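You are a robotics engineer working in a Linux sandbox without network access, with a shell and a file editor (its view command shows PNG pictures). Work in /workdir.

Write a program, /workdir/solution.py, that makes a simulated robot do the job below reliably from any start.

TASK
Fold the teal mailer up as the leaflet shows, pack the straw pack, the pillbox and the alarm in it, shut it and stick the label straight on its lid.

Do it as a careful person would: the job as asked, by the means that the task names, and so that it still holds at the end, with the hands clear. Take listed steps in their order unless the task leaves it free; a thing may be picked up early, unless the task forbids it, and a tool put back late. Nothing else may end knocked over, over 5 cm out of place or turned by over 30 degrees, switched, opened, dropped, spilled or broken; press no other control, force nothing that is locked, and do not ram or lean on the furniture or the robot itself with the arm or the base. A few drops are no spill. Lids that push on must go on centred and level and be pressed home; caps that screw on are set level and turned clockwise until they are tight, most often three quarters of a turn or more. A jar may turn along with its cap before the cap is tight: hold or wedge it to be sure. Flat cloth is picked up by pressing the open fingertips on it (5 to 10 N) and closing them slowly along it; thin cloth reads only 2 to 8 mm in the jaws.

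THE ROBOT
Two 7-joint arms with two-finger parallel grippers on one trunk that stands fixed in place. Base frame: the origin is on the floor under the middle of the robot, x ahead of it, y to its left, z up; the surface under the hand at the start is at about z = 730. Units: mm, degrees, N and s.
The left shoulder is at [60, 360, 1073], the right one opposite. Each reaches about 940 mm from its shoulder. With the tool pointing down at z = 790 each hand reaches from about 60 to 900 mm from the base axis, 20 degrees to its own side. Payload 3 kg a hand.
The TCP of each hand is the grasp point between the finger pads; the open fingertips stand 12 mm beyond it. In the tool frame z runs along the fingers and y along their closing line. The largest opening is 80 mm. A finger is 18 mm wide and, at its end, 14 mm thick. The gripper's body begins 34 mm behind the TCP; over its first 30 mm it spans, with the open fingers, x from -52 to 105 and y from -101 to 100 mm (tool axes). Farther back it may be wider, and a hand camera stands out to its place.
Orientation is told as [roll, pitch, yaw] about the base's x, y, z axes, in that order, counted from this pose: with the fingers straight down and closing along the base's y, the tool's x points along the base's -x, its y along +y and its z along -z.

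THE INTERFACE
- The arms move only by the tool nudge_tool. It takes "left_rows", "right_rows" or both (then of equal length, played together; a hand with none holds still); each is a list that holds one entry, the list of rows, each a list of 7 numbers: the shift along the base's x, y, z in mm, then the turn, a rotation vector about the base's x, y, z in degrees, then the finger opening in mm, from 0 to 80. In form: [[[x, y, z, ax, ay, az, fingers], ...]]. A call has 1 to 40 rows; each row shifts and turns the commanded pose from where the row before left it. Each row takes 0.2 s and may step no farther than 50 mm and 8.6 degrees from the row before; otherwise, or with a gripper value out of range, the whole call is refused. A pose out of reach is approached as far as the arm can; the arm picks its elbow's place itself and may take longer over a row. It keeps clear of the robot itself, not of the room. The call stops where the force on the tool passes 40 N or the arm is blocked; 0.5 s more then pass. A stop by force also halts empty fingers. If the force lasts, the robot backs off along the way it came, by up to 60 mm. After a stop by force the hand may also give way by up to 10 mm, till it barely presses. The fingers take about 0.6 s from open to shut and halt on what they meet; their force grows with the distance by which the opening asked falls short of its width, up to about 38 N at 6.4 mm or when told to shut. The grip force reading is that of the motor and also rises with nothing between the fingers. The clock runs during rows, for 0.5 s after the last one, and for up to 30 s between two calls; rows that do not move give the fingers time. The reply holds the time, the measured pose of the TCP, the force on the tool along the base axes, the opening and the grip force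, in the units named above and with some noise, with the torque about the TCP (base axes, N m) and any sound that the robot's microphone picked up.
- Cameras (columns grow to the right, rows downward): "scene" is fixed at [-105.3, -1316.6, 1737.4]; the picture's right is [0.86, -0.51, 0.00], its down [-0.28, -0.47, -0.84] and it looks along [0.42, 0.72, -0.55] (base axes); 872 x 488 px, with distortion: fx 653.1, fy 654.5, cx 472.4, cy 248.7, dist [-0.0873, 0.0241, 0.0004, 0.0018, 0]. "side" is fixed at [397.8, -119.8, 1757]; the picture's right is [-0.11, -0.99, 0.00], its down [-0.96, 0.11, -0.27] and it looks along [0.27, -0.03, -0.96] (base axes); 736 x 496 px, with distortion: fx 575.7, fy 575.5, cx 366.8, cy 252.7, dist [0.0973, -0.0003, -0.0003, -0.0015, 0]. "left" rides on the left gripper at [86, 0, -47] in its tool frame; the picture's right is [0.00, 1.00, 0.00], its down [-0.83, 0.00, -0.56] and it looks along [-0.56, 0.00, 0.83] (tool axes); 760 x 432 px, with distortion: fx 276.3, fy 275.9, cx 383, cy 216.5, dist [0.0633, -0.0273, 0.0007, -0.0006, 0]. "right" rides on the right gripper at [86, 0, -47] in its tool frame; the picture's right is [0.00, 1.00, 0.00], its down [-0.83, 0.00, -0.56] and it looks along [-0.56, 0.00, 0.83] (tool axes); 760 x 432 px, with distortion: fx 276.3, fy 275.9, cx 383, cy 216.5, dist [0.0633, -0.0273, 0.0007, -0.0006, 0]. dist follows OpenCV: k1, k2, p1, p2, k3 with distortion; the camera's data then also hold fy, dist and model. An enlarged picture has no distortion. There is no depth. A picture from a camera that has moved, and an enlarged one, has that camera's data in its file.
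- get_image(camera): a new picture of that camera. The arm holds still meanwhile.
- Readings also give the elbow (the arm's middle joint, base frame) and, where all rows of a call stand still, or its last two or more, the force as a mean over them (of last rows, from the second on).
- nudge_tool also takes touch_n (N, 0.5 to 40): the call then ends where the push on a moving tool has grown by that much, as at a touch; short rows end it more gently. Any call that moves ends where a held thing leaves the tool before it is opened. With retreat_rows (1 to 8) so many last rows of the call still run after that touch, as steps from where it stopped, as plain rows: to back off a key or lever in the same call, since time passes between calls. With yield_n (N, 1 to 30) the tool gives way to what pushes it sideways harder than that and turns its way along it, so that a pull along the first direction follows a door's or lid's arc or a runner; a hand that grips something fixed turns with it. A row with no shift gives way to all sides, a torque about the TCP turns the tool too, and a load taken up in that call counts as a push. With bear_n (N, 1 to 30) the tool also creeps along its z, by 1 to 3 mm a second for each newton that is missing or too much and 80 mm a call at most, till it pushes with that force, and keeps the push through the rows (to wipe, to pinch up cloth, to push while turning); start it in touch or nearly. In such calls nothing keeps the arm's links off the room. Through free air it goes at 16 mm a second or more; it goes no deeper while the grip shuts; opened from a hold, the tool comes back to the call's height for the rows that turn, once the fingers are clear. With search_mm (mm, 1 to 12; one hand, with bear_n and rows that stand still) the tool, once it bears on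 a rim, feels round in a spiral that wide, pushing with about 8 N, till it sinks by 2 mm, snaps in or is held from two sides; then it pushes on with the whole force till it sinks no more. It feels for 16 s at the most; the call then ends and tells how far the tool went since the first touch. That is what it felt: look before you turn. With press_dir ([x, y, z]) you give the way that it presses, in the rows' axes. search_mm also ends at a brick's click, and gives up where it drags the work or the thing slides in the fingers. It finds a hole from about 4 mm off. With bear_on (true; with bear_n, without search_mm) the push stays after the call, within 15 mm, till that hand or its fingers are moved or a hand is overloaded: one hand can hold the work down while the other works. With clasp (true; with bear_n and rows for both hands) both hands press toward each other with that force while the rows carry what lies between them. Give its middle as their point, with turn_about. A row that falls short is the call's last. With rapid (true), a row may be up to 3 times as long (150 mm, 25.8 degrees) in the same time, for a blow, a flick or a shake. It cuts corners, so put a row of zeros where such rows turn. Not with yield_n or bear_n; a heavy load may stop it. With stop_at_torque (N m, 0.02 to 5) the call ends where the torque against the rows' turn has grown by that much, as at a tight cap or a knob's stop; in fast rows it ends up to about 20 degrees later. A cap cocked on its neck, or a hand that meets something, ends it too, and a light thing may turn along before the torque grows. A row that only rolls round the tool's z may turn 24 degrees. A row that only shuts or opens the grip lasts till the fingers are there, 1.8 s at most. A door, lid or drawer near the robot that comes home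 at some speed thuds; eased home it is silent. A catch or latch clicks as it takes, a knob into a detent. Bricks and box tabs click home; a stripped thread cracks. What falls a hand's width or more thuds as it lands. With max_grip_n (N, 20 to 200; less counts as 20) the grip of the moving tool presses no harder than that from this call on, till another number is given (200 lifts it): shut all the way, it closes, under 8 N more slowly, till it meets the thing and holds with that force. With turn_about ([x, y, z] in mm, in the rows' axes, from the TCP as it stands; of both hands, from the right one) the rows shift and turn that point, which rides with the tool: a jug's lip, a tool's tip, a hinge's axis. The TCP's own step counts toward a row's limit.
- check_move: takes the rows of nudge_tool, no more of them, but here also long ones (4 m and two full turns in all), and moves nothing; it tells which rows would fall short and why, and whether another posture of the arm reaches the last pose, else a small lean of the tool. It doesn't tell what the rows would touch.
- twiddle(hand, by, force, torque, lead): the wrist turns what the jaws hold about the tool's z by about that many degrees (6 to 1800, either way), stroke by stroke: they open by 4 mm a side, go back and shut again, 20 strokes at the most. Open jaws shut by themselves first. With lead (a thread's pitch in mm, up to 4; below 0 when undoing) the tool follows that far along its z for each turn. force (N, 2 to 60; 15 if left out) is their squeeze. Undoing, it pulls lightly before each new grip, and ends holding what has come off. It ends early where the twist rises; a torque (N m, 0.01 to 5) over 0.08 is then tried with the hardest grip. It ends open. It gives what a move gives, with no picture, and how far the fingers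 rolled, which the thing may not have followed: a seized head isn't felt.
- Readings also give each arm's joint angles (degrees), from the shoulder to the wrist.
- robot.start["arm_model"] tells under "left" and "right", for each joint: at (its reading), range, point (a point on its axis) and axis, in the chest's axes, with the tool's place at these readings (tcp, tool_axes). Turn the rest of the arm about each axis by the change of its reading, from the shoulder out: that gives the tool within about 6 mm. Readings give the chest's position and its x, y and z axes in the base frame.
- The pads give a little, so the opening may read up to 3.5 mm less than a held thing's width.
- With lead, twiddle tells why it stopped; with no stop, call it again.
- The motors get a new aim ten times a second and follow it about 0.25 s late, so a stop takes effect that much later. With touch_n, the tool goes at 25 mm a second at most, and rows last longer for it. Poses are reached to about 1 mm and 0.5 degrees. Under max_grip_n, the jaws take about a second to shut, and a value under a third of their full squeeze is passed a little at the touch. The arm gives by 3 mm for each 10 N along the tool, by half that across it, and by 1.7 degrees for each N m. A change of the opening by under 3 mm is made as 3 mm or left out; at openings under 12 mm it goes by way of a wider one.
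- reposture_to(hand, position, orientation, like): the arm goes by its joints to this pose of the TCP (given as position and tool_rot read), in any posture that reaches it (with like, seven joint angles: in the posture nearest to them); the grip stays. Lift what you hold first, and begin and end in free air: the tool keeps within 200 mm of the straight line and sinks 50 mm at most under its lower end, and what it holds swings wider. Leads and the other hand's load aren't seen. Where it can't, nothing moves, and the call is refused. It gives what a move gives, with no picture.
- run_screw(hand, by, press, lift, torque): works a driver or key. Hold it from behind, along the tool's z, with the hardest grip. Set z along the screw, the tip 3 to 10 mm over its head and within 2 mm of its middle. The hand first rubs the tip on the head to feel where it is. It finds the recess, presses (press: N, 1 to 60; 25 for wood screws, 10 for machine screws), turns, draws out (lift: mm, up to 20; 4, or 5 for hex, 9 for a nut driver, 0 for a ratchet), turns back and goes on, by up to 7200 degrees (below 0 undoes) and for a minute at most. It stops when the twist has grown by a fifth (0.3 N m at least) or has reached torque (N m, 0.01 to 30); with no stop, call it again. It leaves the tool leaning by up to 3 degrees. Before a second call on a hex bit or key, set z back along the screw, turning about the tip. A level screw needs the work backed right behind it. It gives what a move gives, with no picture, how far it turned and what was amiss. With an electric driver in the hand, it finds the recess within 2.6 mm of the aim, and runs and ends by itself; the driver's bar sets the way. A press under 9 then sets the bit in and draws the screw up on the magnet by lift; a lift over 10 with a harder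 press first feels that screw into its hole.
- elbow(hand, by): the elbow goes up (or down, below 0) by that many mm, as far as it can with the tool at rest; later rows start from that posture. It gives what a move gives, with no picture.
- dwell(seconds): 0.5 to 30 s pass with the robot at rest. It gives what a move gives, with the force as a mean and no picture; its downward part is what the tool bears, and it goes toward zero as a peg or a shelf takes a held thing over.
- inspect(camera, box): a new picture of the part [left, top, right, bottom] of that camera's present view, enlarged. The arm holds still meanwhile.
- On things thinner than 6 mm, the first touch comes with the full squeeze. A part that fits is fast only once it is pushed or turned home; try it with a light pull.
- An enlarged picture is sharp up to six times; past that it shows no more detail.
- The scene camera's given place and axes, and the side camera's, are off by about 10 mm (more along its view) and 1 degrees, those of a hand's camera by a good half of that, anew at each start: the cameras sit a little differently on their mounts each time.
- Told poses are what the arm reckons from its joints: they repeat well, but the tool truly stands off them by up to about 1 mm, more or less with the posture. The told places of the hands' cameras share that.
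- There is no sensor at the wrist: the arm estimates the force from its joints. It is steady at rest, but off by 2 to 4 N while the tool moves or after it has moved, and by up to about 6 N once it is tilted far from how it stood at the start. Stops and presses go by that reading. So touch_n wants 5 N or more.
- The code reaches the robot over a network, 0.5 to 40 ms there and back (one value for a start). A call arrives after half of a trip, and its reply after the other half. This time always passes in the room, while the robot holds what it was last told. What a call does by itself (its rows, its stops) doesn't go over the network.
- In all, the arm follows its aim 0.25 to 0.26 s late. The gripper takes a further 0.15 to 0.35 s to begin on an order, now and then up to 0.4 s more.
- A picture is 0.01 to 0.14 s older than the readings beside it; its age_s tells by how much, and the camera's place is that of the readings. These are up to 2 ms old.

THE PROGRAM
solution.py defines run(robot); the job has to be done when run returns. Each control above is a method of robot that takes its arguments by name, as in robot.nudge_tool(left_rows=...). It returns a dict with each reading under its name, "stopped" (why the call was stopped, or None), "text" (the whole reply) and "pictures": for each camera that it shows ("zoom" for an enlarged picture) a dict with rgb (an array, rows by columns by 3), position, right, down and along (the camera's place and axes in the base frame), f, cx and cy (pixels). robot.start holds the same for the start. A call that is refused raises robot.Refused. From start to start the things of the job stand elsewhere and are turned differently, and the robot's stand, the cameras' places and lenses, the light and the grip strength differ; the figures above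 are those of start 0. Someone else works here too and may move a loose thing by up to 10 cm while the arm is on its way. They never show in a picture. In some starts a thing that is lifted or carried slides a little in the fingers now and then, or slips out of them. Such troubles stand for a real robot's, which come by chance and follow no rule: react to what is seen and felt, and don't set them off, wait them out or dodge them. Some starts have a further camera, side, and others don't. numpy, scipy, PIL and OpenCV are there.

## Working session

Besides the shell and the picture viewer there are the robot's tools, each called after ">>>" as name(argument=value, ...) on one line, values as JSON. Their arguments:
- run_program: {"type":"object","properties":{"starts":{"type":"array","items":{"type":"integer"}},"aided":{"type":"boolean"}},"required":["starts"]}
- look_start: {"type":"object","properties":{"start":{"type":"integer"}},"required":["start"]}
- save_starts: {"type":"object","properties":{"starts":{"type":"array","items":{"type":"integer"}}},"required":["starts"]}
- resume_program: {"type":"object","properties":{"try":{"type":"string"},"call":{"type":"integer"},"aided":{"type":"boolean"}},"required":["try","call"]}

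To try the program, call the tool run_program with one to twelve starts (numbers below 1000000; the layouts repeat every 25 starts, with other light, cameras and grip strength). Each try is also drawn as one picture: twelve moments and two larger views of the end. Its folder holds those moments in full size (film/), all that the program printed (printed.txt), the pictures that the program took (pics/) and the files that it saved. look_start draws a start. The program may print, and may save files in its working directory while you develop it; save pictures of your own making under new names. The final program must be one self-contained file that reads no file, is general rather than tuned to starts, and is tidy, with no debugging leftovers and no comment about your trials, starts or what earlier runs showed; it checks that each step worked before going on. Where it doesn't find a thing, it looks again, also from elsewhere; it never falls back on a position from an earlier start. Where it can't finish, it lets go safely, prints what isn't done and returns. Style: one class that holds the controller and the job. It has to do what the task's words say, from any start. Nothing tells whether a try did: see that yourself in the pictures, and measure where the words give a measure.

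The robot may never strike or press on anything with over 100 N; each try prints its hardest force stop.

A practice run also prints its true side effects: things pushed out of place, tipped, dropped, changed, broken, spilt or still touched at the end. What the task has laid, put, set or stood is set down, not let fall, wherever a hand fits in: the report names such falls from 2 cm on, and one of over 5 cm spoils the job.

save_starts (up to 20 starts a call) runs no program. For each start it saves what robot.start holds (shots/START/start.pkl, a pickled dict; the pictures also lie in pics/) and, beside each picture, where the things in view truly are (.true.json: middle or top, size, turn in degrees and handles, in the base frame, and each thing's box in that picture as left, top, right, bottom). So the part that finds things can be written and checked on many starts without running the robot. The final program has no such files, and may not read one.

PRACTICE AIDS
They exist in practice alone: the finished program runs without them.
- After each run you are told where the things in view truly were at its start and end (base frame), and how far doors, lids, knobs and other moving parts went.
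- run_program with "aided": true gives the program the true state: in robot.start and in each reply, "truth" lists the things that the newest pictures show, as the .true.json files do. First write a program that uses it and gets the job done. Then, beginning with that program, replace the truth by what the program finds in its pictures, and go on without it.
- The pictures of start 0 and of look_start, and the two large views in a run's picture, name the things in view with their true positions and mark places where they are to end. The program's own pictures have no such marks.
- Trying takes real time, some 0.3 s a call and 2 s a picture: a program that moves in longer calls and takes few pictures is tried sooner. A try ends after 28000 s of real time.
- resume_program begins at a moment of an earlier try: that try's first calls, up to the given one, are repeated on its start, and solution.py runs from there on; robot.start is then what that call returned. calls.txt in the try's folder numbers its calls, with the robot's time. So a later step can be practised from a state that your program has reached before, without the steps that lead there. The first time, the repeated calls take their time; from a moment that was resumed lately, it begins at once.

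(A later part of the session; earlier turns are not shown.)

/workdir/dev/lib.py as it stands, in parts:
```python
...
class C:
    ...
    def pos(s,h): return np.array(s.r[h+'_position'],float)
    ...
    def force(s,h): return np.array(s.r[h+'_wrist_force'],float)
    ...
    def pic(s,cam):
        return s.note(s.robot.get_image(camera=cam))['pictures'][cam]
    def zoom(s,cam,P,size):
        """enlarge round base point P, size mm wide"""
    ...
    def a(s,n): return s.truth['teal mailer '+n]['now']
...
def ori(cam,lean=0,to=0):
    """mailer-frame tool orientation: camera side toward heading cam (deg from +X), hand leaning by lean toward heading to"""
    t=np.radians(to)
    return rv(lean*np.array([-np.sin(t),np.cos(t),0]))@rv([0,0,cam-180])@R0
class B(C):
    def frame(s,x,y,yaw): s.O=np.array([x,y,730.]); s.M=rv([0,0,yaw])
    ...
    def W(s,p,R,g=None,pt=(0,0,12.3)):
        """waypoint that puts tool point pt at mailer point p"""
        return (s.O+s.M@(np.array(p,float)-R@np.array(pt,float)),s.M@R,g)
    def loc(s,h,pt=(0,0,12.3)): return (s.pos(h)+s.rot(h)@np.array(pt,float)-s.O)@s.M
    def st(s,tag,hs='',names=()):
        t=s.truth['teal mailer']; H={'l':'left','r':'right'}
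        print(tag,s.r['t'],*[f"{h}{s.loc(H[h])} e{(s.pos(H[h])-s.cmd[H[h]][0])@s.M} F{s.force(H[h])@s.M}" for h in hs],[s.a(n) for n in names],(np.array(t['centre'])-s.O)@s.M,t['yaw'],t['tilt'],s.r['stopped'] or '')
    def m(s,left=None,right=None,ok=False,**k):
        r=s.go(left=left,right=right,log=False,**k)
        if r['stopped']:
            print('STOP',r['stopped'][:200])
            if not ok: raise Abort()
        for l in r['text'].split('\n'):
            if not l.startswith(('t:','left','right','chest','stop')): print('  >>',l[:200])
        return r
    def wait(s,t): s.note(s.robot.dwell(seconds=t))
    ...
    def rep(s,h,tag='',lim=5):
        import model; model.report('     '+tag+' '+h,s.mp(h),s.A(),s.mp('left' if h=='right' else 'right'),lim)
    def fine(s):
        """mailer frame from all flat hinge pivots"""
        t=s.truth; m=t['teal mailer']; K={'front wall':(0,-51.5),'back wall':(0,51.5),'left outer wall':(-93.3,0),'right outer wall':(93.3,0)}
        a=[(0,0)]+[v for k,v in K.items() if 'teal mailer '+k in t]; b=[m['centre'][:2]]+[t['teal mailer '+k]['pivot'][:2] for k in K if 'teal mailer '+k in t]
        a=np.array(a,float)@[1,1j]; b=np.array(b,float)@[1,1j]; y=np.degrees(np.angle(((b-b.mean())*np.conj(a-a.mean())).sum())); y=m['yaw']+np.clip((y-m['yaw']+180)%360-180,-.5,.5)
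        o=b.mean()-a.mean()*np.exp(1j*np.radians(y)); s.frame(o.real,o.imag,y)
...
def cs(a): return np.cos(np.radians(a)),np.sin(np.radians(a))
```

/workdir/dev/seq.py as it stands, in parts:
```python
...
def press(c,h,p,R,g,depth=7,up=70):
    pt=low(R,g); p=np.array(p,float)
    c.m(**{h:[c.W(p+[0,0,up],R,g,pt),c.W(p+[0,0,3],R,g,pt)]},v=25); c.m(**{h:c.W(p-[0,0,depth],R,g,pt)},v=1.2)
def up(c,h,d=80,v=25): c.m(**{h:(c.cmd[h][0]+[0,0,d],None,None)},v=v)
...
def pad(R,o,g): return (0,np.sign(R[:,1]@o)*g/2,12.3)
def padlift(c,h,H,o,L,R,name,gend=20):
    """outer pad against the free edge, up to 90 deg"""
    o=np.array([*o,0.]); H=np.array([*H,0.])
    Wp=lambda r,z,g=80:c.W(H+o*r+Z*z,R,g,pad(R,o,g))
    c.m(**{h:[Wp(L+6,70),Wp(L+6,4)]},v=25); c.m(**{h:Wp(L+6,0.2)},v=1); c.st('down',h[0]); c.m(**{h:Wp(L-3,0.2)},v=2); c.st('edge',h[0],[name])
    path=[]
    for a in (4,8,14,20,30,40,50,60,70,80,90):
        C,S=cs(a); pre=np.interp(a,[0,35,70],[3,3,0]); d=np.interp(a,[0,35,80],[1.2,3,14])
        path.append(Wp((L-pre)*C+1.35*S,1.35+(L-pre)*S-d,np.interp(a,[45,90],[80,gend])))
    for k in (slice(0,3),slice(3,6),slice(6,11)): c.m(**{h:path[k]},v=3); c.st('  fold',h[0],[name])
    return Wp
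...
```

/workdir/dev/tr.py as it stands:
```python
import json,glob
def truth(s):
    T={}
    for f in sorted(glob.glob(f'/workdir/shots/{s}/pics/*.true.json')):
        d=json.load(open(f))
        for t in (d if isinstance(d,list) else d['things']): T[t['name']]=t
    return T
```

>>> run_program(starts=[6], aided=true)

```text
start 6: the program ran to its end; ended at 30 s after 16 calls; force stops 0; side effects: kit box is still touched; picture: runs/018_start6/film.png
truly, at the start (base frame, mm): teal mailer middle [420.0, -37.0, 731.0], turned -94.0 degrees; straw pack middle [598.0, 343.0, 738.0], turned -98.0 degrees; teal mailer inside top [424.0, -38.0, 733.0], turned -94.0 degrees; pillbox middle [693.0, 340.0, 738.0], turned 52.0 degrees; alarm middle [385.0, 362.0, 737.0], turned -114.0 degrees; label middle [622.0, -354.0, 805.0], turned -68.0 degrees; teal mailer left inner wall middle [432.0, 156.0, 731.0], turned to -0.0 degrees (shut 90.0, open 0.0); teal mailer back wall middle [503.0, -43.0, 731.0], turned to -0.0 degrees (shut 90.0, open 0.0); teal mailer right back ear middle [494.0, -155.0, 731.0], turned to 0.0 degrees (shut 90.0, open 0.0); teal mailer left wall top middle [430.0, 122.0, 731.0], turned to -0.0 degrees (shut 90.0, open 0.0); teal mailer right outer wall middle [412.0, -162.0, 731.0], turned to -0.0 degrees (shut 90.0, open 0.0); teal mailer lid middle [584.0, -48.0, 731.0], turned to -0.0 degrees (shut 90.0, open 0.0); teal mailer right lid wing middle [577.0, -153.0, 731.0], turned to 0.0 degrees (shut 90.0, open 0.0); teal mailer left outer wall middle [428.0, 87.0, 731.0], turned to -0.0 degrees (shut 90.0, open 0.0); teal mailer right wall top middle [410.0, -197.0, 731.0], turned to -0.0 degrees (shut 90.0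, open 0.0); teal mailer front wall middle [337.0, -32.0, 731.0], turned to 0.0 degrees (shut 90.0, open 0.0)
truly, at the end (base frame, mm): teal mailer middle [423.0, -37.0, 731.0], turned -94.0 degrees; straw pack middle [598.0, 343.0, 738.0], turned -98.0 degrees; teal mailer inside top [427.0, -37.0, 733.0], turned -94.0 degrees; pillbox middle [693.0, 340.0, 738.0], turned 52.0 degrees; alarm middle [385.0, 362.0, 737.0], turned -114.0 degrees; label middle [622.0, -354.0, 805.0], turned -68.0 degrees; teal mailer left front ear middle [350.0, 82.0, 732.0], turned to 0.0 degrees (shut 90.0, open 0.0); teal mailer right outer wall middle [414.0, -161.0, 732.0], turned to 0.1 degrees (shut 90.0, open 0.0); teal mailer back wall middle [506.0, -43.0, 731.0], turned to 0.0 degrees (shut 90.0, open 0.0); teal mailer right back ear middle [496.0, -155.0, 732.0], turned to 0.1 degrees (shut 90.0, open 0.0); teal mailer front wall middle [341.0, -31.0, 732.0], turned to 1.0 degrees (shut 90.0, open 0.0); teal mailer right wall top middle [412.0, -196.0, 732.0], turned to -0.0 degrees (shut 90.0, open 0.0); teal mailer right front ear middle [334.0, -143.0, 732.0], turned to 0.0 degrees (shut 90.0, open 0.0); teal mailer left outer wall middle [433.0, 88.0, 732.0], turned to 0.0 degrees (shut 90.0, open 0.0); teal mailer left wall top middle [435.0, 123.0, 732.0], turned to -0.0 degrees (shut 90.0, open 0.0); teal mailer right inner wall middle [409.0, -230.0, 732.0], turned to -0.0 degrees (shut 90.0, open 0.0)
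truly, parts that move: teal mailer left inner wall turns from 90 (shut) to 0 (open) degrees: -0 at the start, -0 to -0 on the way, -0 at the end; teal mailer back wall turns from 90 (shut) to 0 (open) degrees: -0 at the start, -0 to -0 on the way, 0 at the end; teal mailer right back ear turns from 90 (shut) to 0 (open) degrees: 0 at the start, 0 to 0.1 on the way, 0.1 at the end; teal mailer left wall top turns from 90 (shut) to 0 (open) degrees: -0 at the start, -0 to -0 on the way, -0 at the end; teal mailer right outer wall turns from 90 (shut) to 0 (open) degrees: -0 at the start, -0 to 0.1 on the way, 0.1 at the end; teal mailer lid turns from 90 (shut) to 0 (open) degrees: -0 at the start, -0 to -0 on the way, -0 at the end; teal mailer right lid wing turns from 90 (shut) to 0 (open) degrees: 0 at the start, 0 to 0 on the way, 0 at the end; teal mailer left outer wall turns from 90 (shut) to 0 (open) degrees: -0 at the start, -0 to -0 on the way, 0 at the end
hold 10.4 r[54.2 11.2  4.2] e[ 0.2 -0.2 11.4] F[  7.4 -10.5  34.8] [] [-0.4  0.2  1. ] -94.0 0 
down 13.6 l[-75.6 -83.    2.6] e[ 0.4 -0.9  0.3] F[ 0.4 -1.6  2. ] [] [-0.4  0.2  1. ] -94.0 0 
edge 16.1 l[-77.  -70.7   2.7] e[-1.  -3.6  0.4] F[-3.5 -9.7  1.6] r[53.6 13.2  4.2] e[-0.4  1.8 11.4] F[ 2.4 -5.9 32.3] [0.0] [-0.6  3.2  1. ] -94.0 0 
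      left f-/front wall -2.0; f-/table 0.3; f+/floor 1.8; f-/left front ear 3.8; f+/table 4.5
 up 17.4 l[-77.2 -70.5   3.7] e[-1.1 -3.4 -1.6] F[-3.9 -8.2 -1.2] r[53.5 13.4  4.2] e[-0.4  2.  11.4] F[ 2.4 -5.5 32.4] [1.1] [-0.6  3.2  1. ] -94.0 0 
 up 18.7 l[-76.2 -67.5   9.9] e[-0.2 -1.1 -0.4] F[-0.8 -2.   0.2] r[53.4 13.6  4.2] e[-0.6  2.2 11.4] F[ 2.1 -5.2 32.2] [1.0] [-0.6  3.2  1. ] -94.0 0 
 up 20.2 l[-76.4 -66.5  16.1] e[-0.4 -1.2 -0.2] F[-1.9 -2.8  0.1] r[53.4 13.6  4.2] e[-0.6  2.2 11.4] F[ 2.1 -5.2 32.2] [1.0] [-0.6  3.2  1. ] -94.0 0 
 up 21.7 l[-76.2 -64.9  22.6] e[-0.2 -1.6  0.3] F[-0.5 -0.9  0.5] r[53.4 13.6  4.2] e[-0.6  2.2 11.4] F[ 2.1 -4.8 31.9] [1.0] [-0.6  3.2  1. ] -94.0 0 
 up 23.3 l[-76.4 -62.1  28.3] e[-0.4 -1.6  0. ] F[-1.2 -2.   1.3] r[53.4 13.7  4.2] e[-0.6  2.3 11.4] F[ 2.2 -5.1 32.6] [1.0] [-0.6  3.2  1. ] -94.0 0 
 up 24.8 l[-76.3 -60.1  34.2] e[-0.3 -1.5 -0.1] F[-0.9 -1.4  0. ] r[53.4 13.7  4.2] e[-0.6  2.3 11.4] F[ 2.1 -5.  32.7] [1.0] [-0.6  3.2  1. ] -94.0 0 
 up 26.4 l[-76.6 -57.4  40. ] e[-0.6 -1.6 -0.3] F[-0.1 -2.5  0.7] r[53.5 14.   4. ] e[-0.5  2.6 11.2] F[ 1.9 -4.7 32. ] [1.0] [-0.6  3.2  1. ] -94.0 0 
 up 27.9 l[-76.4 -53.1  45.7] e[-0.5 -1.2 -0.6] F[-1.  -1.7 -0.1] r[53.5 14.   4. ] e[-0.5  2.6 11.2] F[ 2.2 -5.  32.6] [1.0] [-0.6  3.2  1. ] -94.0 0 
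41.040162324905396
```

```bash
cd /workdir && cat > solution.py <<'E'
import sys,time; sys.path.insert(0,'/workdir/dev')
from seq import *
def run(robot):
    c=B(robot); c.frame(420,-37,-94); t0=time.time()
    c.m(left=c.W((-100,-70,150),ori(180),80),right=c.W((120,30,150),ori(90),48)); c.pic('side'); c.fine()
    press(c,'right',(54,20,2.7),ori(90,14,90),48,11)
    o=np.array([0,-1,0.]); H=np.array([-76,-51.5,0]); L=62.5
    for R,pt,g,pre in((ori(-90),(-9,0,12.3),0,8),(ori(180,2.5,-90),None,80,5),(ori(180,2.5,-90),None,80,8),(ori(180,2.5,-90),None,80,12),(ori(-90),(-9,0,12.3),0,12)):
        if pt is None: pt=pad(R,o,g)
        Wp=lambda r,z:c.W(H+o*r+Z*z,R,g,pt)
        c.m(left=[Wp(L+8,30),Wp(L+8,4)],v=25); c.m(left=Wp(L+8,-1),v=1); c.m(left=Wp(L-pre,-1),v=2); print('pre',pre,c.loc('left',pt),c.force('left')@c.M,c.a('front wall'),(np.array(c.truth['teal mailer front wall']['pivot'])-c.O)@c.M)
        out=[]
        for z in(1,2,3,4,5,6,8,10,12,15,18,22):
            c.m(left=Wp(np.sqrt((L-pre)**2-z*z),z),v=1); a=c.a('front wall'); out.append('%.1f:%.1f:%.0f'%(c.loc('left',pt)[2],a,-(c.force('left')@c.M)[1]))
            if z>5 and L*np.sin(np.radians(a))<z-6: break
        print('   ',*out)
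        if a>12: c.zoom('scene',c.pos('left'),200)
        c.m(left=Wp(L+8,z),v=5)
        c.m(left=[Wp(L+8,30),Wp(L-8,30),Wp(L-8,8)],v=15); c.m(left=Wp(L-8,1),v=1); c.m(left=Wp(L-8,30),v=15)
E
```

```text
(no output)
```

>>> run_program(starts=[6], aided=true)

```text
start 6: the program crashed; ended at 16 s after 7 calls; force stops 1, the hardest at 40 N; side effects: kit box is still touched; picture: runs/019_start6/film.png
truly, at the start (base frame, mm): teal mailer middle [420.0, -37.0, 731.0], turned -94.0 degrees; straw pack middle [598.0, 343.0, 738.0], turned -98.0 degrees; teal mailer inside top [424.0, -38.0, 733.0], turned -94.0 degrees; pillbox middle [693.0, 340.0, 738.0], turned 52.0 degrees; alarm middle [385.0, 362.0, 737.0], turned -114.0 degrees; label middle [622.0, -354.0, 805.0], turned -68.0 degrees; teal mailer left inner wall middle [432.0, 156.0, 731.0], turned to -0.0 degrees (shut 90.0, open 0.0); teal mailer back wall middle [503.0, -43.0, 731.0], turned to -0.0 degrees (shut 90.0, open 0.0); teal mailer right back ear middle [494.0, -155.0, 731.0], turned to 0.0 degrees (shut 90.0, open 0.0); teal mailer left wall top middle [430.0, 122.0, 731.0], turned to -0.0 degrees (shut 90.0, open 0.0); teal mailer right outer wall middle [412.0, -162.0, 731.0], turned to -0.0 degrees (shut 90.0, open 0.0); teal mailer lid middle [584.0, -48.0, 731.0], turned to -0.0 degrees (shut 90.0, open 0.0); teal mailer right lid wing middle [577.0, -153.0, 731.0], turned to 0.0 degrees (shut 90.0, open 0.0); teal mailer left outer wall middle [428.0, 87.0, 731.0], turned to -0.0 degrees (shut 90.0, open 0.0); teal mailer right wall top middle [410.0, -197.0, 731.0], turned to -0.0 degrees (shut 90.0, open 0.0); teal mailer front wall middle [337.0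, -32.0, 731.0], turned to 0.0 degrees (shut 90.0, open 0.0)
truly, at the end (base frame, mm): teal mailer middle [420.0, -37.0, 731.0], turned -94.0 degrees; straw pack middle [598.0, 343.0, 738.0], turned -98.0 degrees; teal mailer inside top [424.0, -37.0, 733.0], turned -94.0 degrees; pillbox middle [693.0, 340.0, 738.0], turned 52.0 degrees; alarm middle [385.0, 362.0, 737.0], turned -114.0 degrees; label middle [622.0, -354.0, 805.0], turned -68.0 degrees; teal mailer left front ear middle [346.0, 80.0, 732.0], turned to -0.0 degrees (shut 90.0, open 0.0); teal mailer right outer wall middle [413.0, -162.0, 732.0], turned to 0.0 degrees (shut 90.0, open 0.0); teal mailer back wall middle [503.0, -42.0, 732.0], turned to 0.0 degrees (shut 90.0, open 0.0); teal mailer right back ear middle [495.0, -155.0, 732.0], turned to 0.0 degrees (shut 90.0, open 0.0); teal mailer front wall middle [338.0, -32.0, 732.0], turned to 0.0 degrees (shut 90.0, open 0.0); teal mailer right wall top middle [410.0, -197.0, 732.0], turned to -0.0 degrees (shut 90.0, open 0.0); teal mailer right front ear middle [332.0, -144.0, 732.0], turned to 0.0 degrees (shut 90.0, open 0.0); teal mailer left outer wall middle [428.0, 88.0, 732.0], turned to 0.0 degrees (shut 90.0, open 0.0); teal mailer right inner wall middle [408.0, -231.0, 732.0], turned to -0.0 degrees (shut 90.0, open 0.0); teal mailer left wall top middle [430.0, 122.0, 732.0], turned to -0.0 degrees (shut 90.0, open 0.0)
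truly, parts that move: teal mailer left inner wall turns from 90 (shut) to 0 (open) degrees: -0 at the start, -0 to -0 on the way, -0 at the end; teal mailer back wall turns from 90 (shut) to 0 (open) degrees: -0 at the start, -0 to -0 on the way, 0 at the end; teal mailer right back ear turns from 90 (shut) to 0 (open) degrees: 0 at the start, 0 to 0 on the way, 0 at the end; teal mailer left wall top turns from 90 (shut) to 0 (open) degrees: -0 at the start, -0 to -0 on the way, -0 at the end; teal mailer right outer wall turns from 90 (shut) to 0 (open) degrees: -0 at the start, -0 to -0 on the way, 0 at the end; teal mailer lid turns from 90 (shut) to 0 (open) degrees: -0 at the start, -0 to -0 on the way, -0 at the end; teal mailer right lid wing turns from 90 (shut) to 0 (open) degrees: 0 at the start, 0 to 0 on the way, 0 at the end; teal mailer left outer wall turns from 90 (shut) to 0 (open) degrees: -0 at the start, -0 to -0 on the way, 0 at the end
STOP stopped in row 3 (left hand): the force on the tool passed its limit at 40 N (the readings are from after the stop); the commanded pose is now the measured one
Traceback (most recent call last):
  File "solution.py", line 11, in run
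    c.m(left=[Wp(L+8,30),Wp(L+8,4)],v=25); c.m(left=Wp(L+8,-1),v=1); c.m(left=Wp(L-pre,-1),v=2); print('pre',pre,c.loc('left',pt),c.force('left')@c.M,c.a('front wall'),(np.array(c.truth['teal mailer front wall']['pivot'])-c.O)@c.M)
                                                                     ~~~^^^^^^^^^^^^^^^^^^^^^^^
  File "/workdir/dev/lib.py", line 85, in m
    if not ok: raise Abort()
               ^^^^^^^^^^^^^
lib.Abort
```

```bash
cd /workdir && cat runs/019_start6/calls.txt; ls runs/019_start6 runs/019_start6/film
```

```text
1 5.0 s nudge_tool
2 5.0 s get_image
3 7.1 s nudge_tool
4 10.0 s nudge_tool
5 13.3 s nudge_tool
6 14.8 s nudge_tool
7 15.8 s nudge_tool
runs/019_start6:
calls.txt
film
film.png
pics
printed.txt
solution.py

runs/019_start6/film:
00_0s.png
01_0s.png
02_7s.png
03_7s.png
04_7s.png
05_7s.png
06_13s.png
07_13s.png
08_13s.png
09_13s.png
10_16s.png
11_16s.png
```

View /workdir/runs/019_start6/film.png

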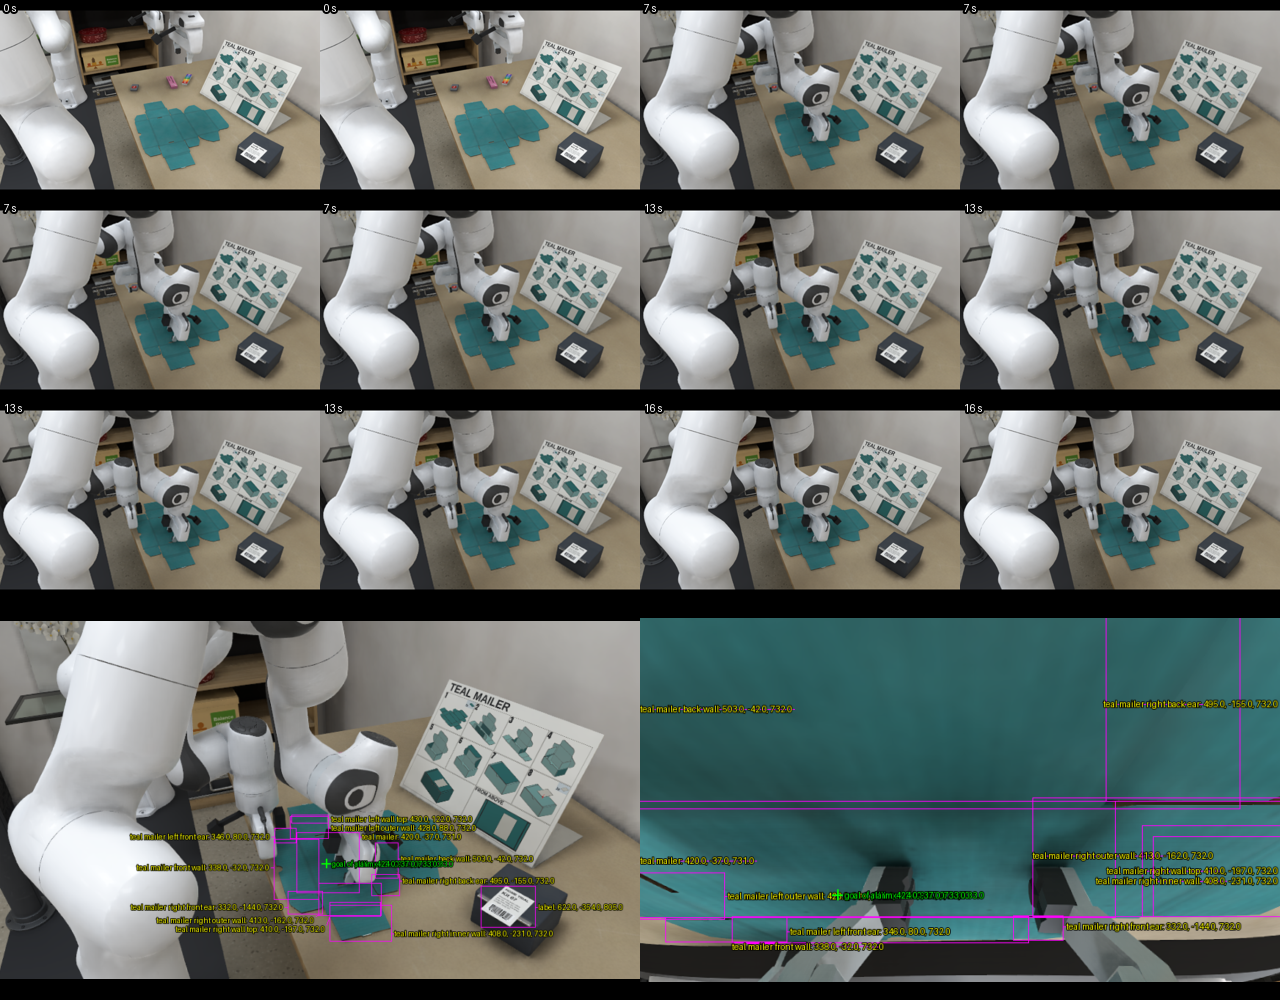

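```bash
cd /workdir && cat > solution.py <<'E'
import sys,time; sys.path.insert(0,'/workdir/dev')
from seq import *
def run(robot):
    c=B(robot); c.frame(420,-37,-94); t0=time.time()
    c.m(left=c.W((-220,150,200),ori(180),80),right=c.W((220,50,200),ori(0),48)); c.pic('side'); c.pic('left'); c.fine()
    press(c,'right',(79,140,2.7),ori(-90,12,-90),48,11)
    o=np.array([0,1,0.]); H=np.array([-49,214.4,0]); L=56.9; n='tuck flap'
    for R,pt,g,pre in((ori(180,2.5,90),None,80,5),(ori(180,2.5,90),None,80,8),(ori(180,2.5,90),None,80,12),(ori(-90),(-9,0,12.3),0,6),(ori(-90),(-9,0,12.3),0,11)):
        if pt is None: pt=pad(R,o,g)
        else: pt=(9,0,12.3)
        Wp=lambda r,z:c.W(H+o*r+Z*z,R,g,pt)
        c.m(left=[Wp(L+6,30),Wp(L+6,4)],v=25); c.m(left=Wp(L+6,0),v=1); c.m(left=Wp(L-pre,0),v=2); print('pre',pre,c.loc('left',pt),c.force('left')@c.M,c.a(n),(np.array(c.truth['teal mailer '+n]['pivot'])-c.O)@c.M)
        out=[]
        for z in(1,2,3,4,5,6,8,10,12,15,18,22):
            c.m(left=Wp(np.sqrt((L-pre)**2-z*z),z),v=1); a=c.a(n); out.append('%.1f:%.1f:%.0f'%(c.loc('left',pt)[2],a,(c.force('left')@c.M)[1]))
            if z>5 and L*np.sin(np.radians(a))<z-6: break
        print('   ',*out)
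        c.m(left=Wp(L+8,z),v=5)
        c.m(left=[Wp(L+8,30),Wp(L-8,30),Wp(L-8,8)],v=15); c.m(left=Wp(L-8,1.5),v=1); c.m(left=Wp(L-8,30),v=15)
E
```

```text
(no output)
```

>>> run_program(starts=[6], aided=true)

```text
start 6: the program crashed; ended at 72 s after 54 calls; force stops 1, the hardest at 40 N; side effects: kit box right dust is still touched; picture: runs/020_start6/film.png
truly, at the start (base frame, mm): teal mailer middle [420.0, -37.0, 731.0], turned -94.0 degrees; straw pack middle [598.0, 343.0, 738.0], turned -98.0 degrees; teal mailer inside top [424.0, -38.0, 733.0], turned -94.0 degrees; pillbox middle [693.0, 340.0, 738.0], turned 52.0 degrees; alarm middle [385.0, 362.0, 737.0], turned -114.0 degrees; label middle [622.0, -354.0, 805.0], turned -68.0 degrees; teal mailer left inner wall middle [432.0, 156.0, 731.0], turned to -0.0 degrees (shut 90.0, open 0.0); teal mailer back wall middle [503.0, -43.0, 731.0], turned to -0.0 degrees (shut 90.0, open 0.0); teal mailer right back ear middle [494.0, -155.0, 731.0], turned to 0.0 degrees (shut 90.0, open 0.0); teal mailer left wall top middle [430.0, 122.0, 731.0], turned to -0.0 degrees (shut 90.0, open 0.0); teal mailer right outer wall middle [412.0, -162.0, 731.0], turned to -0.0 degrees (shut 90.0, open 0.0); teal mailer lid middle [584.0, -48.0, 731.0], turned to -0.0 degrees (shut 90.0, open 0.0); teal mailer right lid wing middle [577.0, -153.0, 731.0], turned to 0.0 degrees (shut 90.0, open 0.0); teal mailer left outer wall middle [428.0, 87.0, 731.0], turned to -0.0 degrees (shut 90.0, open 0.0); teal mailer right wall top middle [410.0, -197.0, 731.0], turned to -0.0 degrees (shut 90.0, open 0.0); teal mailer front wall middle [337.0, -32.0, 731.0], turned to 0.0 degrees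 (shut 90.0, open 0.0)
truly, at the end (base frame, mm): teal mailer middle [417.0, -44.0, 732.0], turned -91.0 degrees; straw pack middle [598.0, 343.0, 738.0], turned -98.0 degrees; teal mailer inside top [421.0, -44.0, 733.0], turned -91.0 degrees; pillbox middle [693.0, 340.0, 738.0], turned 52.0 degrees; alarm middle [385.0, 362.0, 737.0], turned -114.0 degrees; label middle [622.0, -354.0, 805.0], turned -68.0 degrees; teal mailer right lid wing middle [579.0, -152.0, 732.0], turned to -0.0 degrees (shut 90.0, open 0.0); teal mailer tuck flap middle [659.0, -49.0, 732.0], turned to -0.0 degrees (shut 90.0, open 0.0); teal mailer right back ear middle [496.0, -158.0, 732.0], turned to 0.3 degrees (shut 90.0, open 0.0); teal mailer lid middle [581.0, -47.0, 732.0], turned to 0.1 degrees (shut 90.0, open 0.0); teal mailer back wall middle [500.0, -45.0, 732.0], turned to -0.0 degrees (shut 90.0, open 0.0); teal mailer left lid wing middle [583.0, 58.0, 732.0], turned to 0.0 degrees (shut 90.0, open 0.0); teal mailer right outer wall middle [414.0, -169.0, 732.0], turned to 0.0 degrees (shut 90.0, open 0.0); teal mailer right wall top middle [414.0, -204.0, 732.0], turned to -0.0 degrees (shut 90.0, open 0.0); leaflet middle [837.0, -2.0, 863.0], turned -76.0 degrees; teal mailer left back ear middle [501.0, 67.0, 732.0], turned to 0.0 degrees (shut 90.0, open 0.0)
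truly, parts that move: teal mailer left inner wall turns from 90 (shut) to 0 (open) degrees: -0 at the start, -0 to -0 on the way, -0 at the end; teal mailer back wall turns from 90 (shut) to 0 (open) degrees: -0 at the start, -0.1 to -0 on the way, -0 at the end; teal mailer right back ear turns from 90 (shut) to 0 (open) degrees: 0 at the start, 0 to 0.3 on the way, 0.3 at the end; teal mailer left wall top turns from 90 (shut) to 0 (open) degrees: -0 at the start, -0 to -0 on the way, -0 at the end; teal mailer right outer wall turns from 90 (shut) to 0 (open) degrees: -0 at the start, -0 to -0 on the way, 0 at the end; teal mailer lid turns from 90 (shut) to 0 (open) degrees: -0 at the start, -0 to 0.1 on the way, 0.1 at the end; teal mailer right lid wing turns from 90 (shut) to 0 (open) degrees: 0 at the start, 0 to 0 on the way, -0 at the end; teal mailer left outer wall turns from 90 (shut) to 0 (open) degrees: -0 at the start, -0 to -0 on the way, -0 at the end
pre 5 [-50.8 269.1   0.8] [-2.5  8.2  0.9] -0.0 [ -2.3 213.5   2. ]
    1.1:0.3:7 1.8:1.1:6 3.4:2.7:5 3.8:3.0:6 5.4:4.7:5 5.7:5.0:5 7.9:7.0:5 10.0:0.2:-1
pre 8 [-51.6 267.7   0.5] [-2.6  8.9  1.6] -0.0 [ -3.2 212.4   2. ]
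    0.7:0.0:9 1.3:0.8:9 2.9:2.3:8 3.6:2.9:8 4.4:3.9:8 5.3:4.6:8 6.8:6.0:9 8.8:8.2:8 11.1:10.4:9 15.3:-0.0:-0
pre 12 [-50.8 264.6   2.4] [-2.   7.6  2.2] 1.5 [ -6.1 210.2   2. ]
    2.8:2.0:8 3.2:2.5:6 4.2:3.5:6 5.1:4.4:6 5.9:5.2:6 6.7:6.0:6 8.6:8.0:7 11.1:10.3:6 12.5:-0.0:-3
STOP stopped in row 5 (right hand): the force on the tool passed its limit at 40 N (the readings are from after the stop); the commanded pose is now the measured one
Traceback (most recent call last):
  File "solution.py", line 12, in run
    c.m(left=[Wp(L+6,30),Wp(L+6,4)],v=25); c.m(left=Wp(L+6,0),v=1); c.m(left=Wp(L-pre,0),v=2); print('pre',pre,c.loc('left',pt),c.force('left')@c.M,c.a(n),(np.array(c.truth['teal mailer '+n]['pivot'])-c.O)@c.M)
    ~~~^^^^^^^^^^^^^^^^^^^^^^^^^^^^^^^^^^
  File "/workdir/dev/lib.py", line 85, in m
    if not ok: raise Abort()
               ^^^^^^^^^^^^^
lib.Abort
```

```bash
cd /workdir
cat > solution.py <<'E'
import sys,time; sys.path.insert(0,'/workdir/dev')
from seq import *
def run(robot):
    c=B(robot); c.frame(420,-37,-94); t0=time.time()
    c.m(left=c.W((-220,150,200),ori(180),80),right=c.W((220,50,200),ori(0),48)); c.pic('side'); c.pic('left'); c.fine()
    press(c,'right',(79,140,2.7),ori(-90,14,-90),48,10)
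    o=np.array([0,1,0.]); H=np.array([-49,214.4,0]); L=56.9; n='tuck flap'
    R=ori(180,2.3,90); g=80; pt=pad(R,o,g); pre=6
    Wp=lambda r,z:c.W(H+o*r+Z*z,R,g,pt)
    A=lambda z,pre=pre:Wp(np.sqrt((L-pre)**2-z*z),z)
    c.m(left=[Wp(L+6,30),Wp(L+6,4)],v=25); c.m(left=Wp(L+6,0.2),v=1)
    for top,hold in((5,0),(7,0),(7,8)):
        c.m(left=Wp(L-pre,.2),v=2); c.m(left=A(top),v=1); a=c.a(n)
        if hold: c.wait(hold)
        c.m(left=[A(4),A(3.5,0),Wp(L+3,3)],v=1); print(top,hold,a,c.a(n),c.loc('left',pt)); c.m(left=Wp(L+3,.2),v=1)
    c.m(left=Wp(L-pre,.2),v=2); out=[]
    for z in(0,3,6,9,12,16,20,25,30,35):
        c.m(left=A(z+.2),v=1.5); a=c.a(n); out.append('%.1f:%.1f:%.0f'%(c.loc('left',pt)[2],a,(c.force('left')@c.M)[1]))
    print(*out); c.m(left=Wp(L+8,z),v=5); c.st('end','r',[n])
E
```

```text
(no output)
```

>>> run_program(starts=[6], aided=true)

```text
start 6: the program ran to its end; ended at 61 s after 32 calls; force stops 0; side effects: kit box lid is still touched; kit box right dust is still touched; picture: runs/021_start6/film.png
truly, at the start (base frame, mm): teal mailer middle [420.0, -37.0, 731.0], turned -94.0 degrees; straw pack middle [598.0, 343.0, 738.0], turned -98.0 degrees; teal mailer inside top [424.0, -38.0, 733.0], turned -94.0 degrees; pillbox middle [693.0, 340.0, 738.0], turned 52.0 degrees; alarm middle [385.0, 362.0, 737.0], turned -114.0 degrees; label middle [622.0, -354.0, 805.0], turned -68.0 degrees; teal mailer left inner wall middle [432.0, 156.0, 731.0], turned to -0.0 degrees (shut 90.0, open 0.0); teal mailer back wall middle [503.0, -43.0, 731.0], turned to -0.0 degrees (shut 90.0, open 0.0); teal mailer right back ear middle [494.0, -155.0, 731.0], turned to 0.0 degrees (shut 90.0, open 0.0); teal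 mailer left wall top middle [430.0, 122.0, 731.0], turned to -0.0 degrees (shut 90.0, open 0.0); teal mailer right outer wall middle [412.0, -162.0, 731.0], turned to -0.0 degrees (shut 90.0, open 0.0); teal mailer lid middle [584.0, -48.0, 731.0], turned to -0.0 degrees (shut 90.0, open 0.0); teal mailer right lid wing middle [577.0, -153.0, 731.0], turned to 0.0 degrees (shut 90.0, open 0.0); teal mailer left outer wall middle [428.0, 87.0, 731.0], turned to -0.0 degrees (shut 90.0, open 0.0); teal mailer right wall top middle [410.0, -197.0, 731.0], turned to -0.0 degrees (shut 90.0, open 0.0); teal mailer front wall middle [337.0, -32.0, 731.0], turned to 0.0 degrees (shut 90.0, open 0.0)
truly, at the end (base frame, mm): teal mailer middle [416.0, -41.0, 732.0], turned -91.0 degrees; straw pack middle [598.0, 343.0, 738.0], turned -98.0 degrees; teal mailer inside top [420.0, -41.0, 733.0], turned -91.0 degrees; pillbox middle [693.0, 340.0, 738.0], turned 52.0 degrees; alarm middle [385.0, 362.0, 737.0], turned -114.0 degrees; label middle [622.0, -354.0, 805.0], turned -68.0 degrees; teal mailer right lid wing middle [578.0, -150.0, 731.0], turned to -0.0 degrees (shut 90.0, open 0.0); teal mailer tuck flap middle [658.0, -46.0, 738.0], turned to 14.1 degrees (shut 90.0, open 0.0); teal mailer right back ear middle [496.0, -155.0, 732.0], turned to 0.2 degrees (shut 90.0, open 0.0); teal mailer lid middle [581.0, -45.0, 731.0], turned to 0.1 degrees (shut 90.0, open 0.0); teal mailer back wall middle [500.0, -43.0, 731.0], turned to -0.1 degrees (shut 90.0, open 0.0); teal mailer left lid wing middle [583.0, 60.0, 732.0], turned to 0.0 degrees (shut 90.0, open 0.0); teal mailer right outer wall middle [414.0, -166.0, 732.0], turned to 0.0 degrees (shut 90.0, open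 0.0); teal mailer right wall top middle [413.0, -201.0, 732.0], turned to -0.0 degrees (shut 90.0, open 0.0); leaflet middle [837.0, -2.0, 863.0], turned -76.0 degrees; teal mailer left back ear middle [500.0, 70.0, 732.0], turned to 0.0 degrees (shut 90.0, open 0.0)
truly, parts that move: teal mailer left inner wall turns from 90 (shut) to 0 (open) degrees: -0 at the start, -0 to -0 on the way, -0 at the end; teal mailer back wall turns from 90 (shut) to 0 (open) degrees: -0 at the start, -0.1 to -0 on the way, -0.1 at the end; teal mailer right back ear turns from 90 (shut) to 0 (open) degrees: 0 at the start, 0 to 0.2 on the way, 0.2 at the end; teal mailer left wall top turns from 90 (shut) to 0 (open) degrees: -0 at the start, -0 to -0 on the way, -0 at the end; teal mailer right outer wall turns from 90 (shut) to 0 (open) degrees: -0 at the start, -0 to -0 on the way, 0 at the end; teal mailer lid turns from 90 (shut) to 0 (open) degrees: -0 at the start, -0 to 0.5 on the way, 0.1 at the end; teal mailer right lid wing turns from 90 (shut) to 0 (open) degrees: 0 at the start, -0.3 to 0 on the way, -0 at the end; teal mailer left outer wall turns from 90 (shut) to 0 (open) degrees: -0 at the start, -0 to -0 on the way, -0 at the end
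5 0 4.6 1.4 [-48.9 273.7   2.5]
7 0 6.6 0.8 [-48.3 274.2   2.1]
7 8 6.2 1.3 [-47.  274.1   2.2]
0.7:1.3:3 2.1:2.7:5 5.2:6.0:5 8.1:8.7:5 10.7:11.5:5 13.7:13.9:4 17.8:17.8:4 22.9:24.1:4 28.8:30.9:5 34.7:38.3:4
end 61.2 r[ 77.2 150.    4.5] e[-1.8  1.3  9.6] F[ 3.3 -5.5 23.6] [14.1] [ 3.8 -3.6  2. ] -91.0 0
```

```bash
cd /workdir
cat > dev/lay.py <<'E'
import sys,json,numpy as np,cv2; sys.path.insert(0,'/workdir/dev')
from tr import truth; import model
ims=[]; k=.27
for s in range(25):
    T=truth(s); c=json.load(open(f'/workdir/shots/{s}/pics/000_side.json')); im=cv2.imread(f'/workdir/shots/{s}/pics/000_side.png')
    u,v=np.meshgrid(np.arange(330),np.arange(230)); P=np.stack([1050-v/k,600-u/k,730+0*u],-1)-c['position']
    q=np.stack([P@c['right'],P@c['down']],-1)/(P@c['along'])[...,None]; r2=(q**2).sum(-1,keepdims=True); d=c.get('dist',[0,0]); q=q*(1+d[0]*r2+d[1]*r2*r2)
    o=cv2.remap(im,(c['cx']+c['f']*q[...,0]).astype('f4'),(c['cy']+c['f']*q[...,1]).astype('f4'),1)
    px=lambda p:np.c_[(600-p[:,1])*k,(1050-p[:,0])*k].astype(np.int32)
    def poly(t,pts,col):
        a=np.radians(t['yaw']); R=np.array([[np.cos(a),-np.sin(a)],[np.sin(a),np.cos(a)]]); p=np.array(pts)@R.T+t['centre'][:2]; cv2.polylines(o,[px(p)],True,col,1); return p
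    for n,v_ in model.PAN.items(): poly(T['teal mailer'],v_[3],(0,255,0))
    rect=lambda a,b,x=0:[(x-a/2,-b/2),(x+a/2,-b/2),(x+a/2,b/2),(x-a/2,b/2)]
    for n in('alarm','pillbox','straw pack','label'): poly(T[n],rect(*T[n]['size'][:2]),(0,0,255))
    poly(T['label'],[(-60,-16),(60,-16),(60,102),(-60,102)],(255,0,0))
    cv2.line(o,(162,0),(162,230),(255,255,255),1); cv2.line(o,(0,int(550*k)),(330,int(550*k)),(255,255,255),1)
    cv2.putText(o,str(s),(3,18),0,.6,(0,255,255),2); ims.append(o)
cv2.imwrite('/workdir/dev/m.png',np.vstack([np.hstack(ims[i:i+5]) for i in range(0,25,5)]))
E
python3 dev/lay.py
```

```text
(no output)
```

View /workdir/dev/m.png

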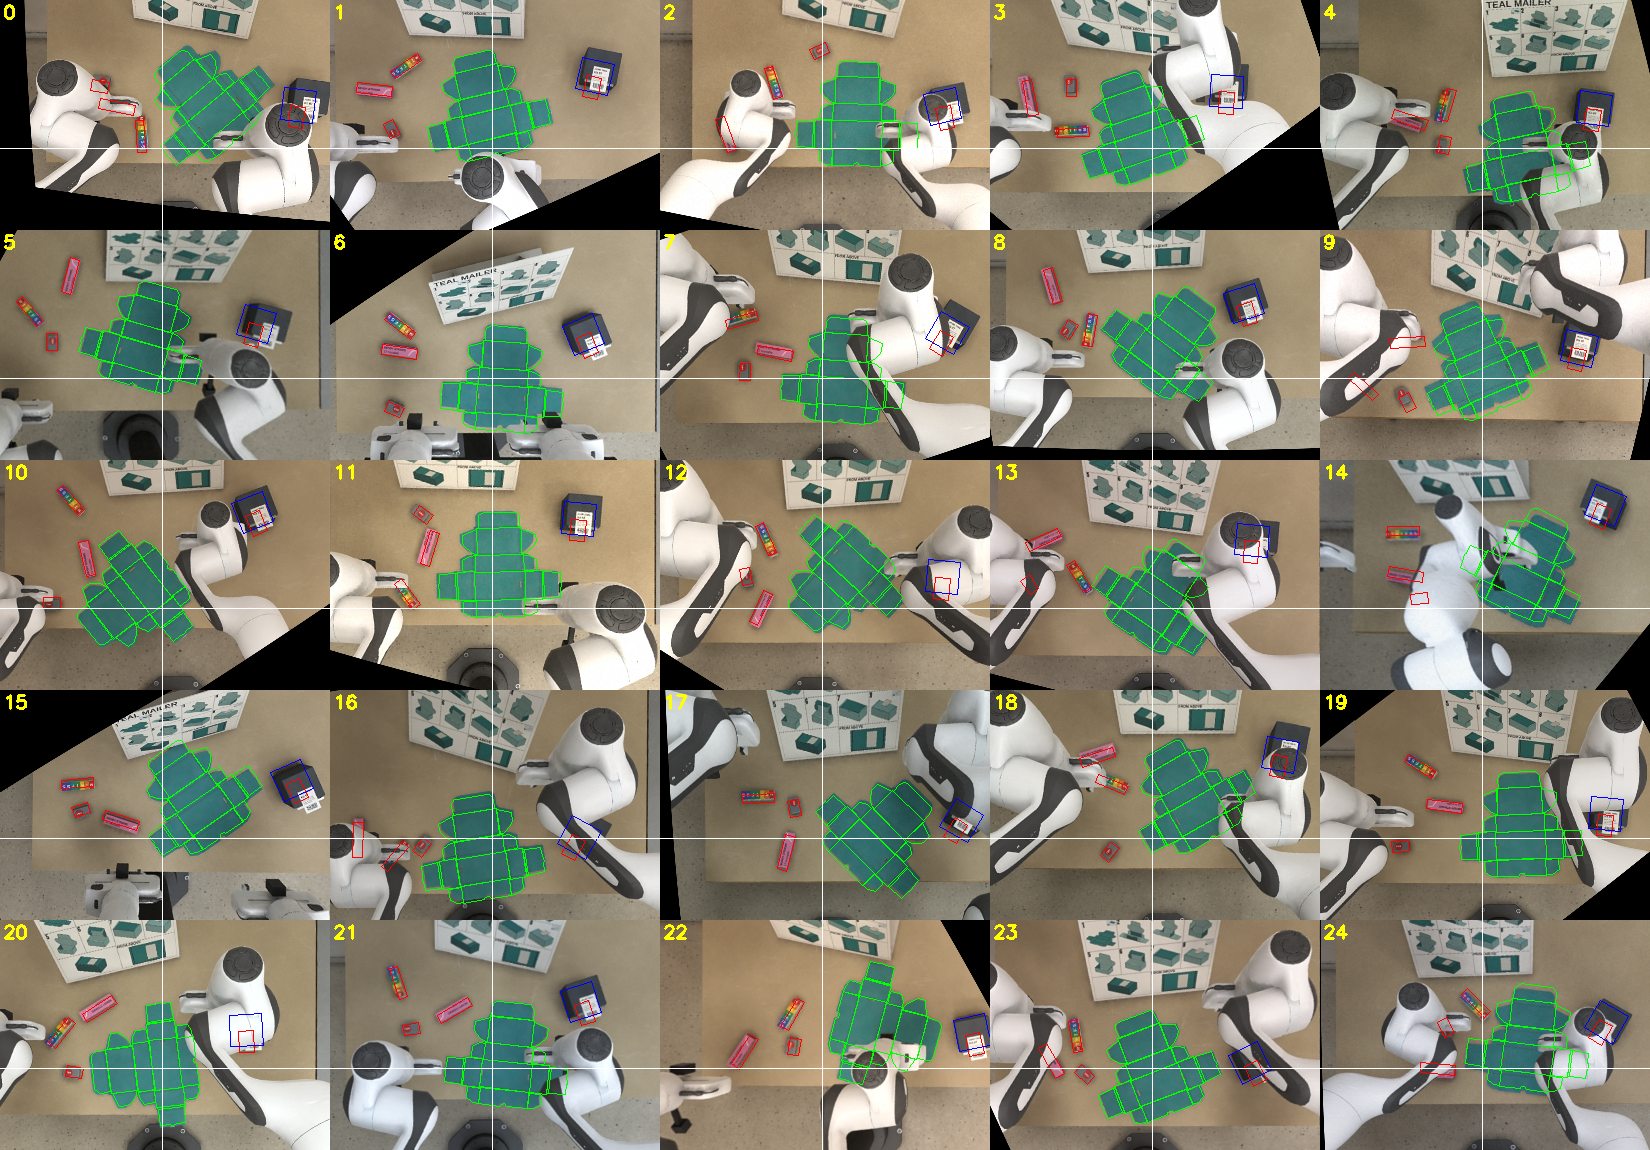

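```bash
cd /workdir
python3 - <<'E'
s=open('/workdir/dev/seq.py').read()
a=s.index('def padlift'); 
s=s[:a]+'''def padlift(c,h,H,o,L,R,name,gend=20,pre=7):
    """outer pad against the free edge, up to 90 deg"""
    o=np.array([*o,0.]); H=np.array([*H,0.])
    Wp=lambda r,z,g=80:c.W(H+o*r+Z*z,R,g,pad(R,o,g))
    c.m(**{h:[Wp(L+6,70),Wp(L+6,4)]},v=25); c.m(**{h:Wp(L+6,0.4)},v=1); c.m(**{h:Wp(L-pre+1,0.4)},v=2)
    c.m(**{h:[Wp(L-pre+1,5.5),Wp(L-pre+1,4),Wp(L,3.5),Wp(L+3,3),Wp(L+3,.4)]},v=1.2); c.st('ratchet',h[0],[name]); c.m(**{h:Wp(L-pre,0.4)},v=2)
    path=[]
    for a in (4,8,14,20,30,40,50,60,70,80,90):
        C,S=cs(a); p=np.interp(a,[0,20,50,80],[pre,pre,3,0]); d=np.interp(a,[0,20,40,80],[1,1.5,4,14])
        path.append(Wp(L*C+1.35*S-p,1.35+L*S-d,np.interp(a,[45,90],[80,gend])))
    for k in (slice(0,4),slice(4,7),slice(7,11)): c.m(**{h:path[k]},v=2.5); c.st('  fold',h[0],[name])
    return Wp
def s_front(c):
    c.m(left=c.W((-100,-70,150),ori(180),80),right=c.W((120,30,150),ori(90),80)); c.pic('side'); c.fine()
    press(c,'right',(54,21,2.7),ori(90,15,90),80,10); c.st('hold','r')
    Wp=padlift(c,'left',(-76,-51.5),(0,-1),62.5,ori(180,2.3,-90),'front wall',30)
    c.m(left=[Wp(50*cs(a)[0]+1.35*cs(a)[1],1.35+50*cs(a)[1]-1.35*cs(a)[0],30) for a in(105,120,135,145,151)],v=4); c.st('over','lr',['front wall']); c.rep('left'); c.rep('right')
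    c.wait(10)
    c.m(left=[Wp(-25,48,30),Wp(15,50,30),Wp(15,100,30)],v=10); c.st('free','',['front wall'])
    up(c,'right',130)
def s_flap(c):
    c.m(left=c.W((-200,100,160),ori(180),80),right=c.W((140,100,160),ori(0),80)); c.pic('side'); c.pic('left'); c.fine()
    c.m(right=c.W((140,140,160),ori(-90),80))
    press(c,'right',(79,140,2.7),ori(-90,14,-90),80,10); c.st('hold','r')
    Wp=padlift(c,'left',(-49,214.4),(0,1),56.9,ori(180,2.3,90),'tuck flap',14)
    R=ori(180); P=lambda y,z:c.W((-49,y,z),R,0)
    c.m(left=c.W((-49,214.4,44),R,14),v=3); up(c,'right',3,1); c.m(left=P(214.4,44)); c.wait(1); up(c,'right',130); c.st('pinch','l',['tuck flap']); print(c.r['left_gripper_width'],c.r['left_grasp_force'])
def s_back(c):
    R=ori(180); P=lambda y,z:c.W((-49,y,z),R,0)
    c.m(right=c.W((195,0,130),ori(0,10,0),60)); press(c,'right',(195,0,2.7),ori(0,10,0),60); c.st('hold','r')
    for A in((5,10,20),(30,45,60),(75,90),(105,120),(130,138,144)):
        c.m(left=[P(51.5+163.5*cs(a)[0],44+163.5*cs(a)[1]) for a in A],v=8); c.st(' arc','l',['back wall','lid','tuck flap','front wall','right outer wall','right inner wall'])
    c.rep('left'); c.wait(10)
    c.m(left=[P(51.5+163.5*cs(a)[0],44+163.5*cs(a)[1]) for a in(130,115,100,88)],v=12); c.st(' back','l',['back wall','lid','tuck flap'])
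    c.m(left=(None,None,50)); c.wait(.6); up(c,'left',50); up(c,'right',100); c.st('free','',['back wall','lid','tuck flap','front wall'])
'''
open('/workdir/dev/seq.py','w').write(s)
E
cat > solution.py <<'E'
import sys,time; sys.path.insert(0,'/workdir/dev')
from seq import *
def run(robot):
    c=B(robot); c.frame(420,-37,-94)
    try: s_front(c); s_flap(c); s_back(c)
    except Abort: pass
    c.pic('scene'); print(c.A())
E
```

```text
(no output)
```

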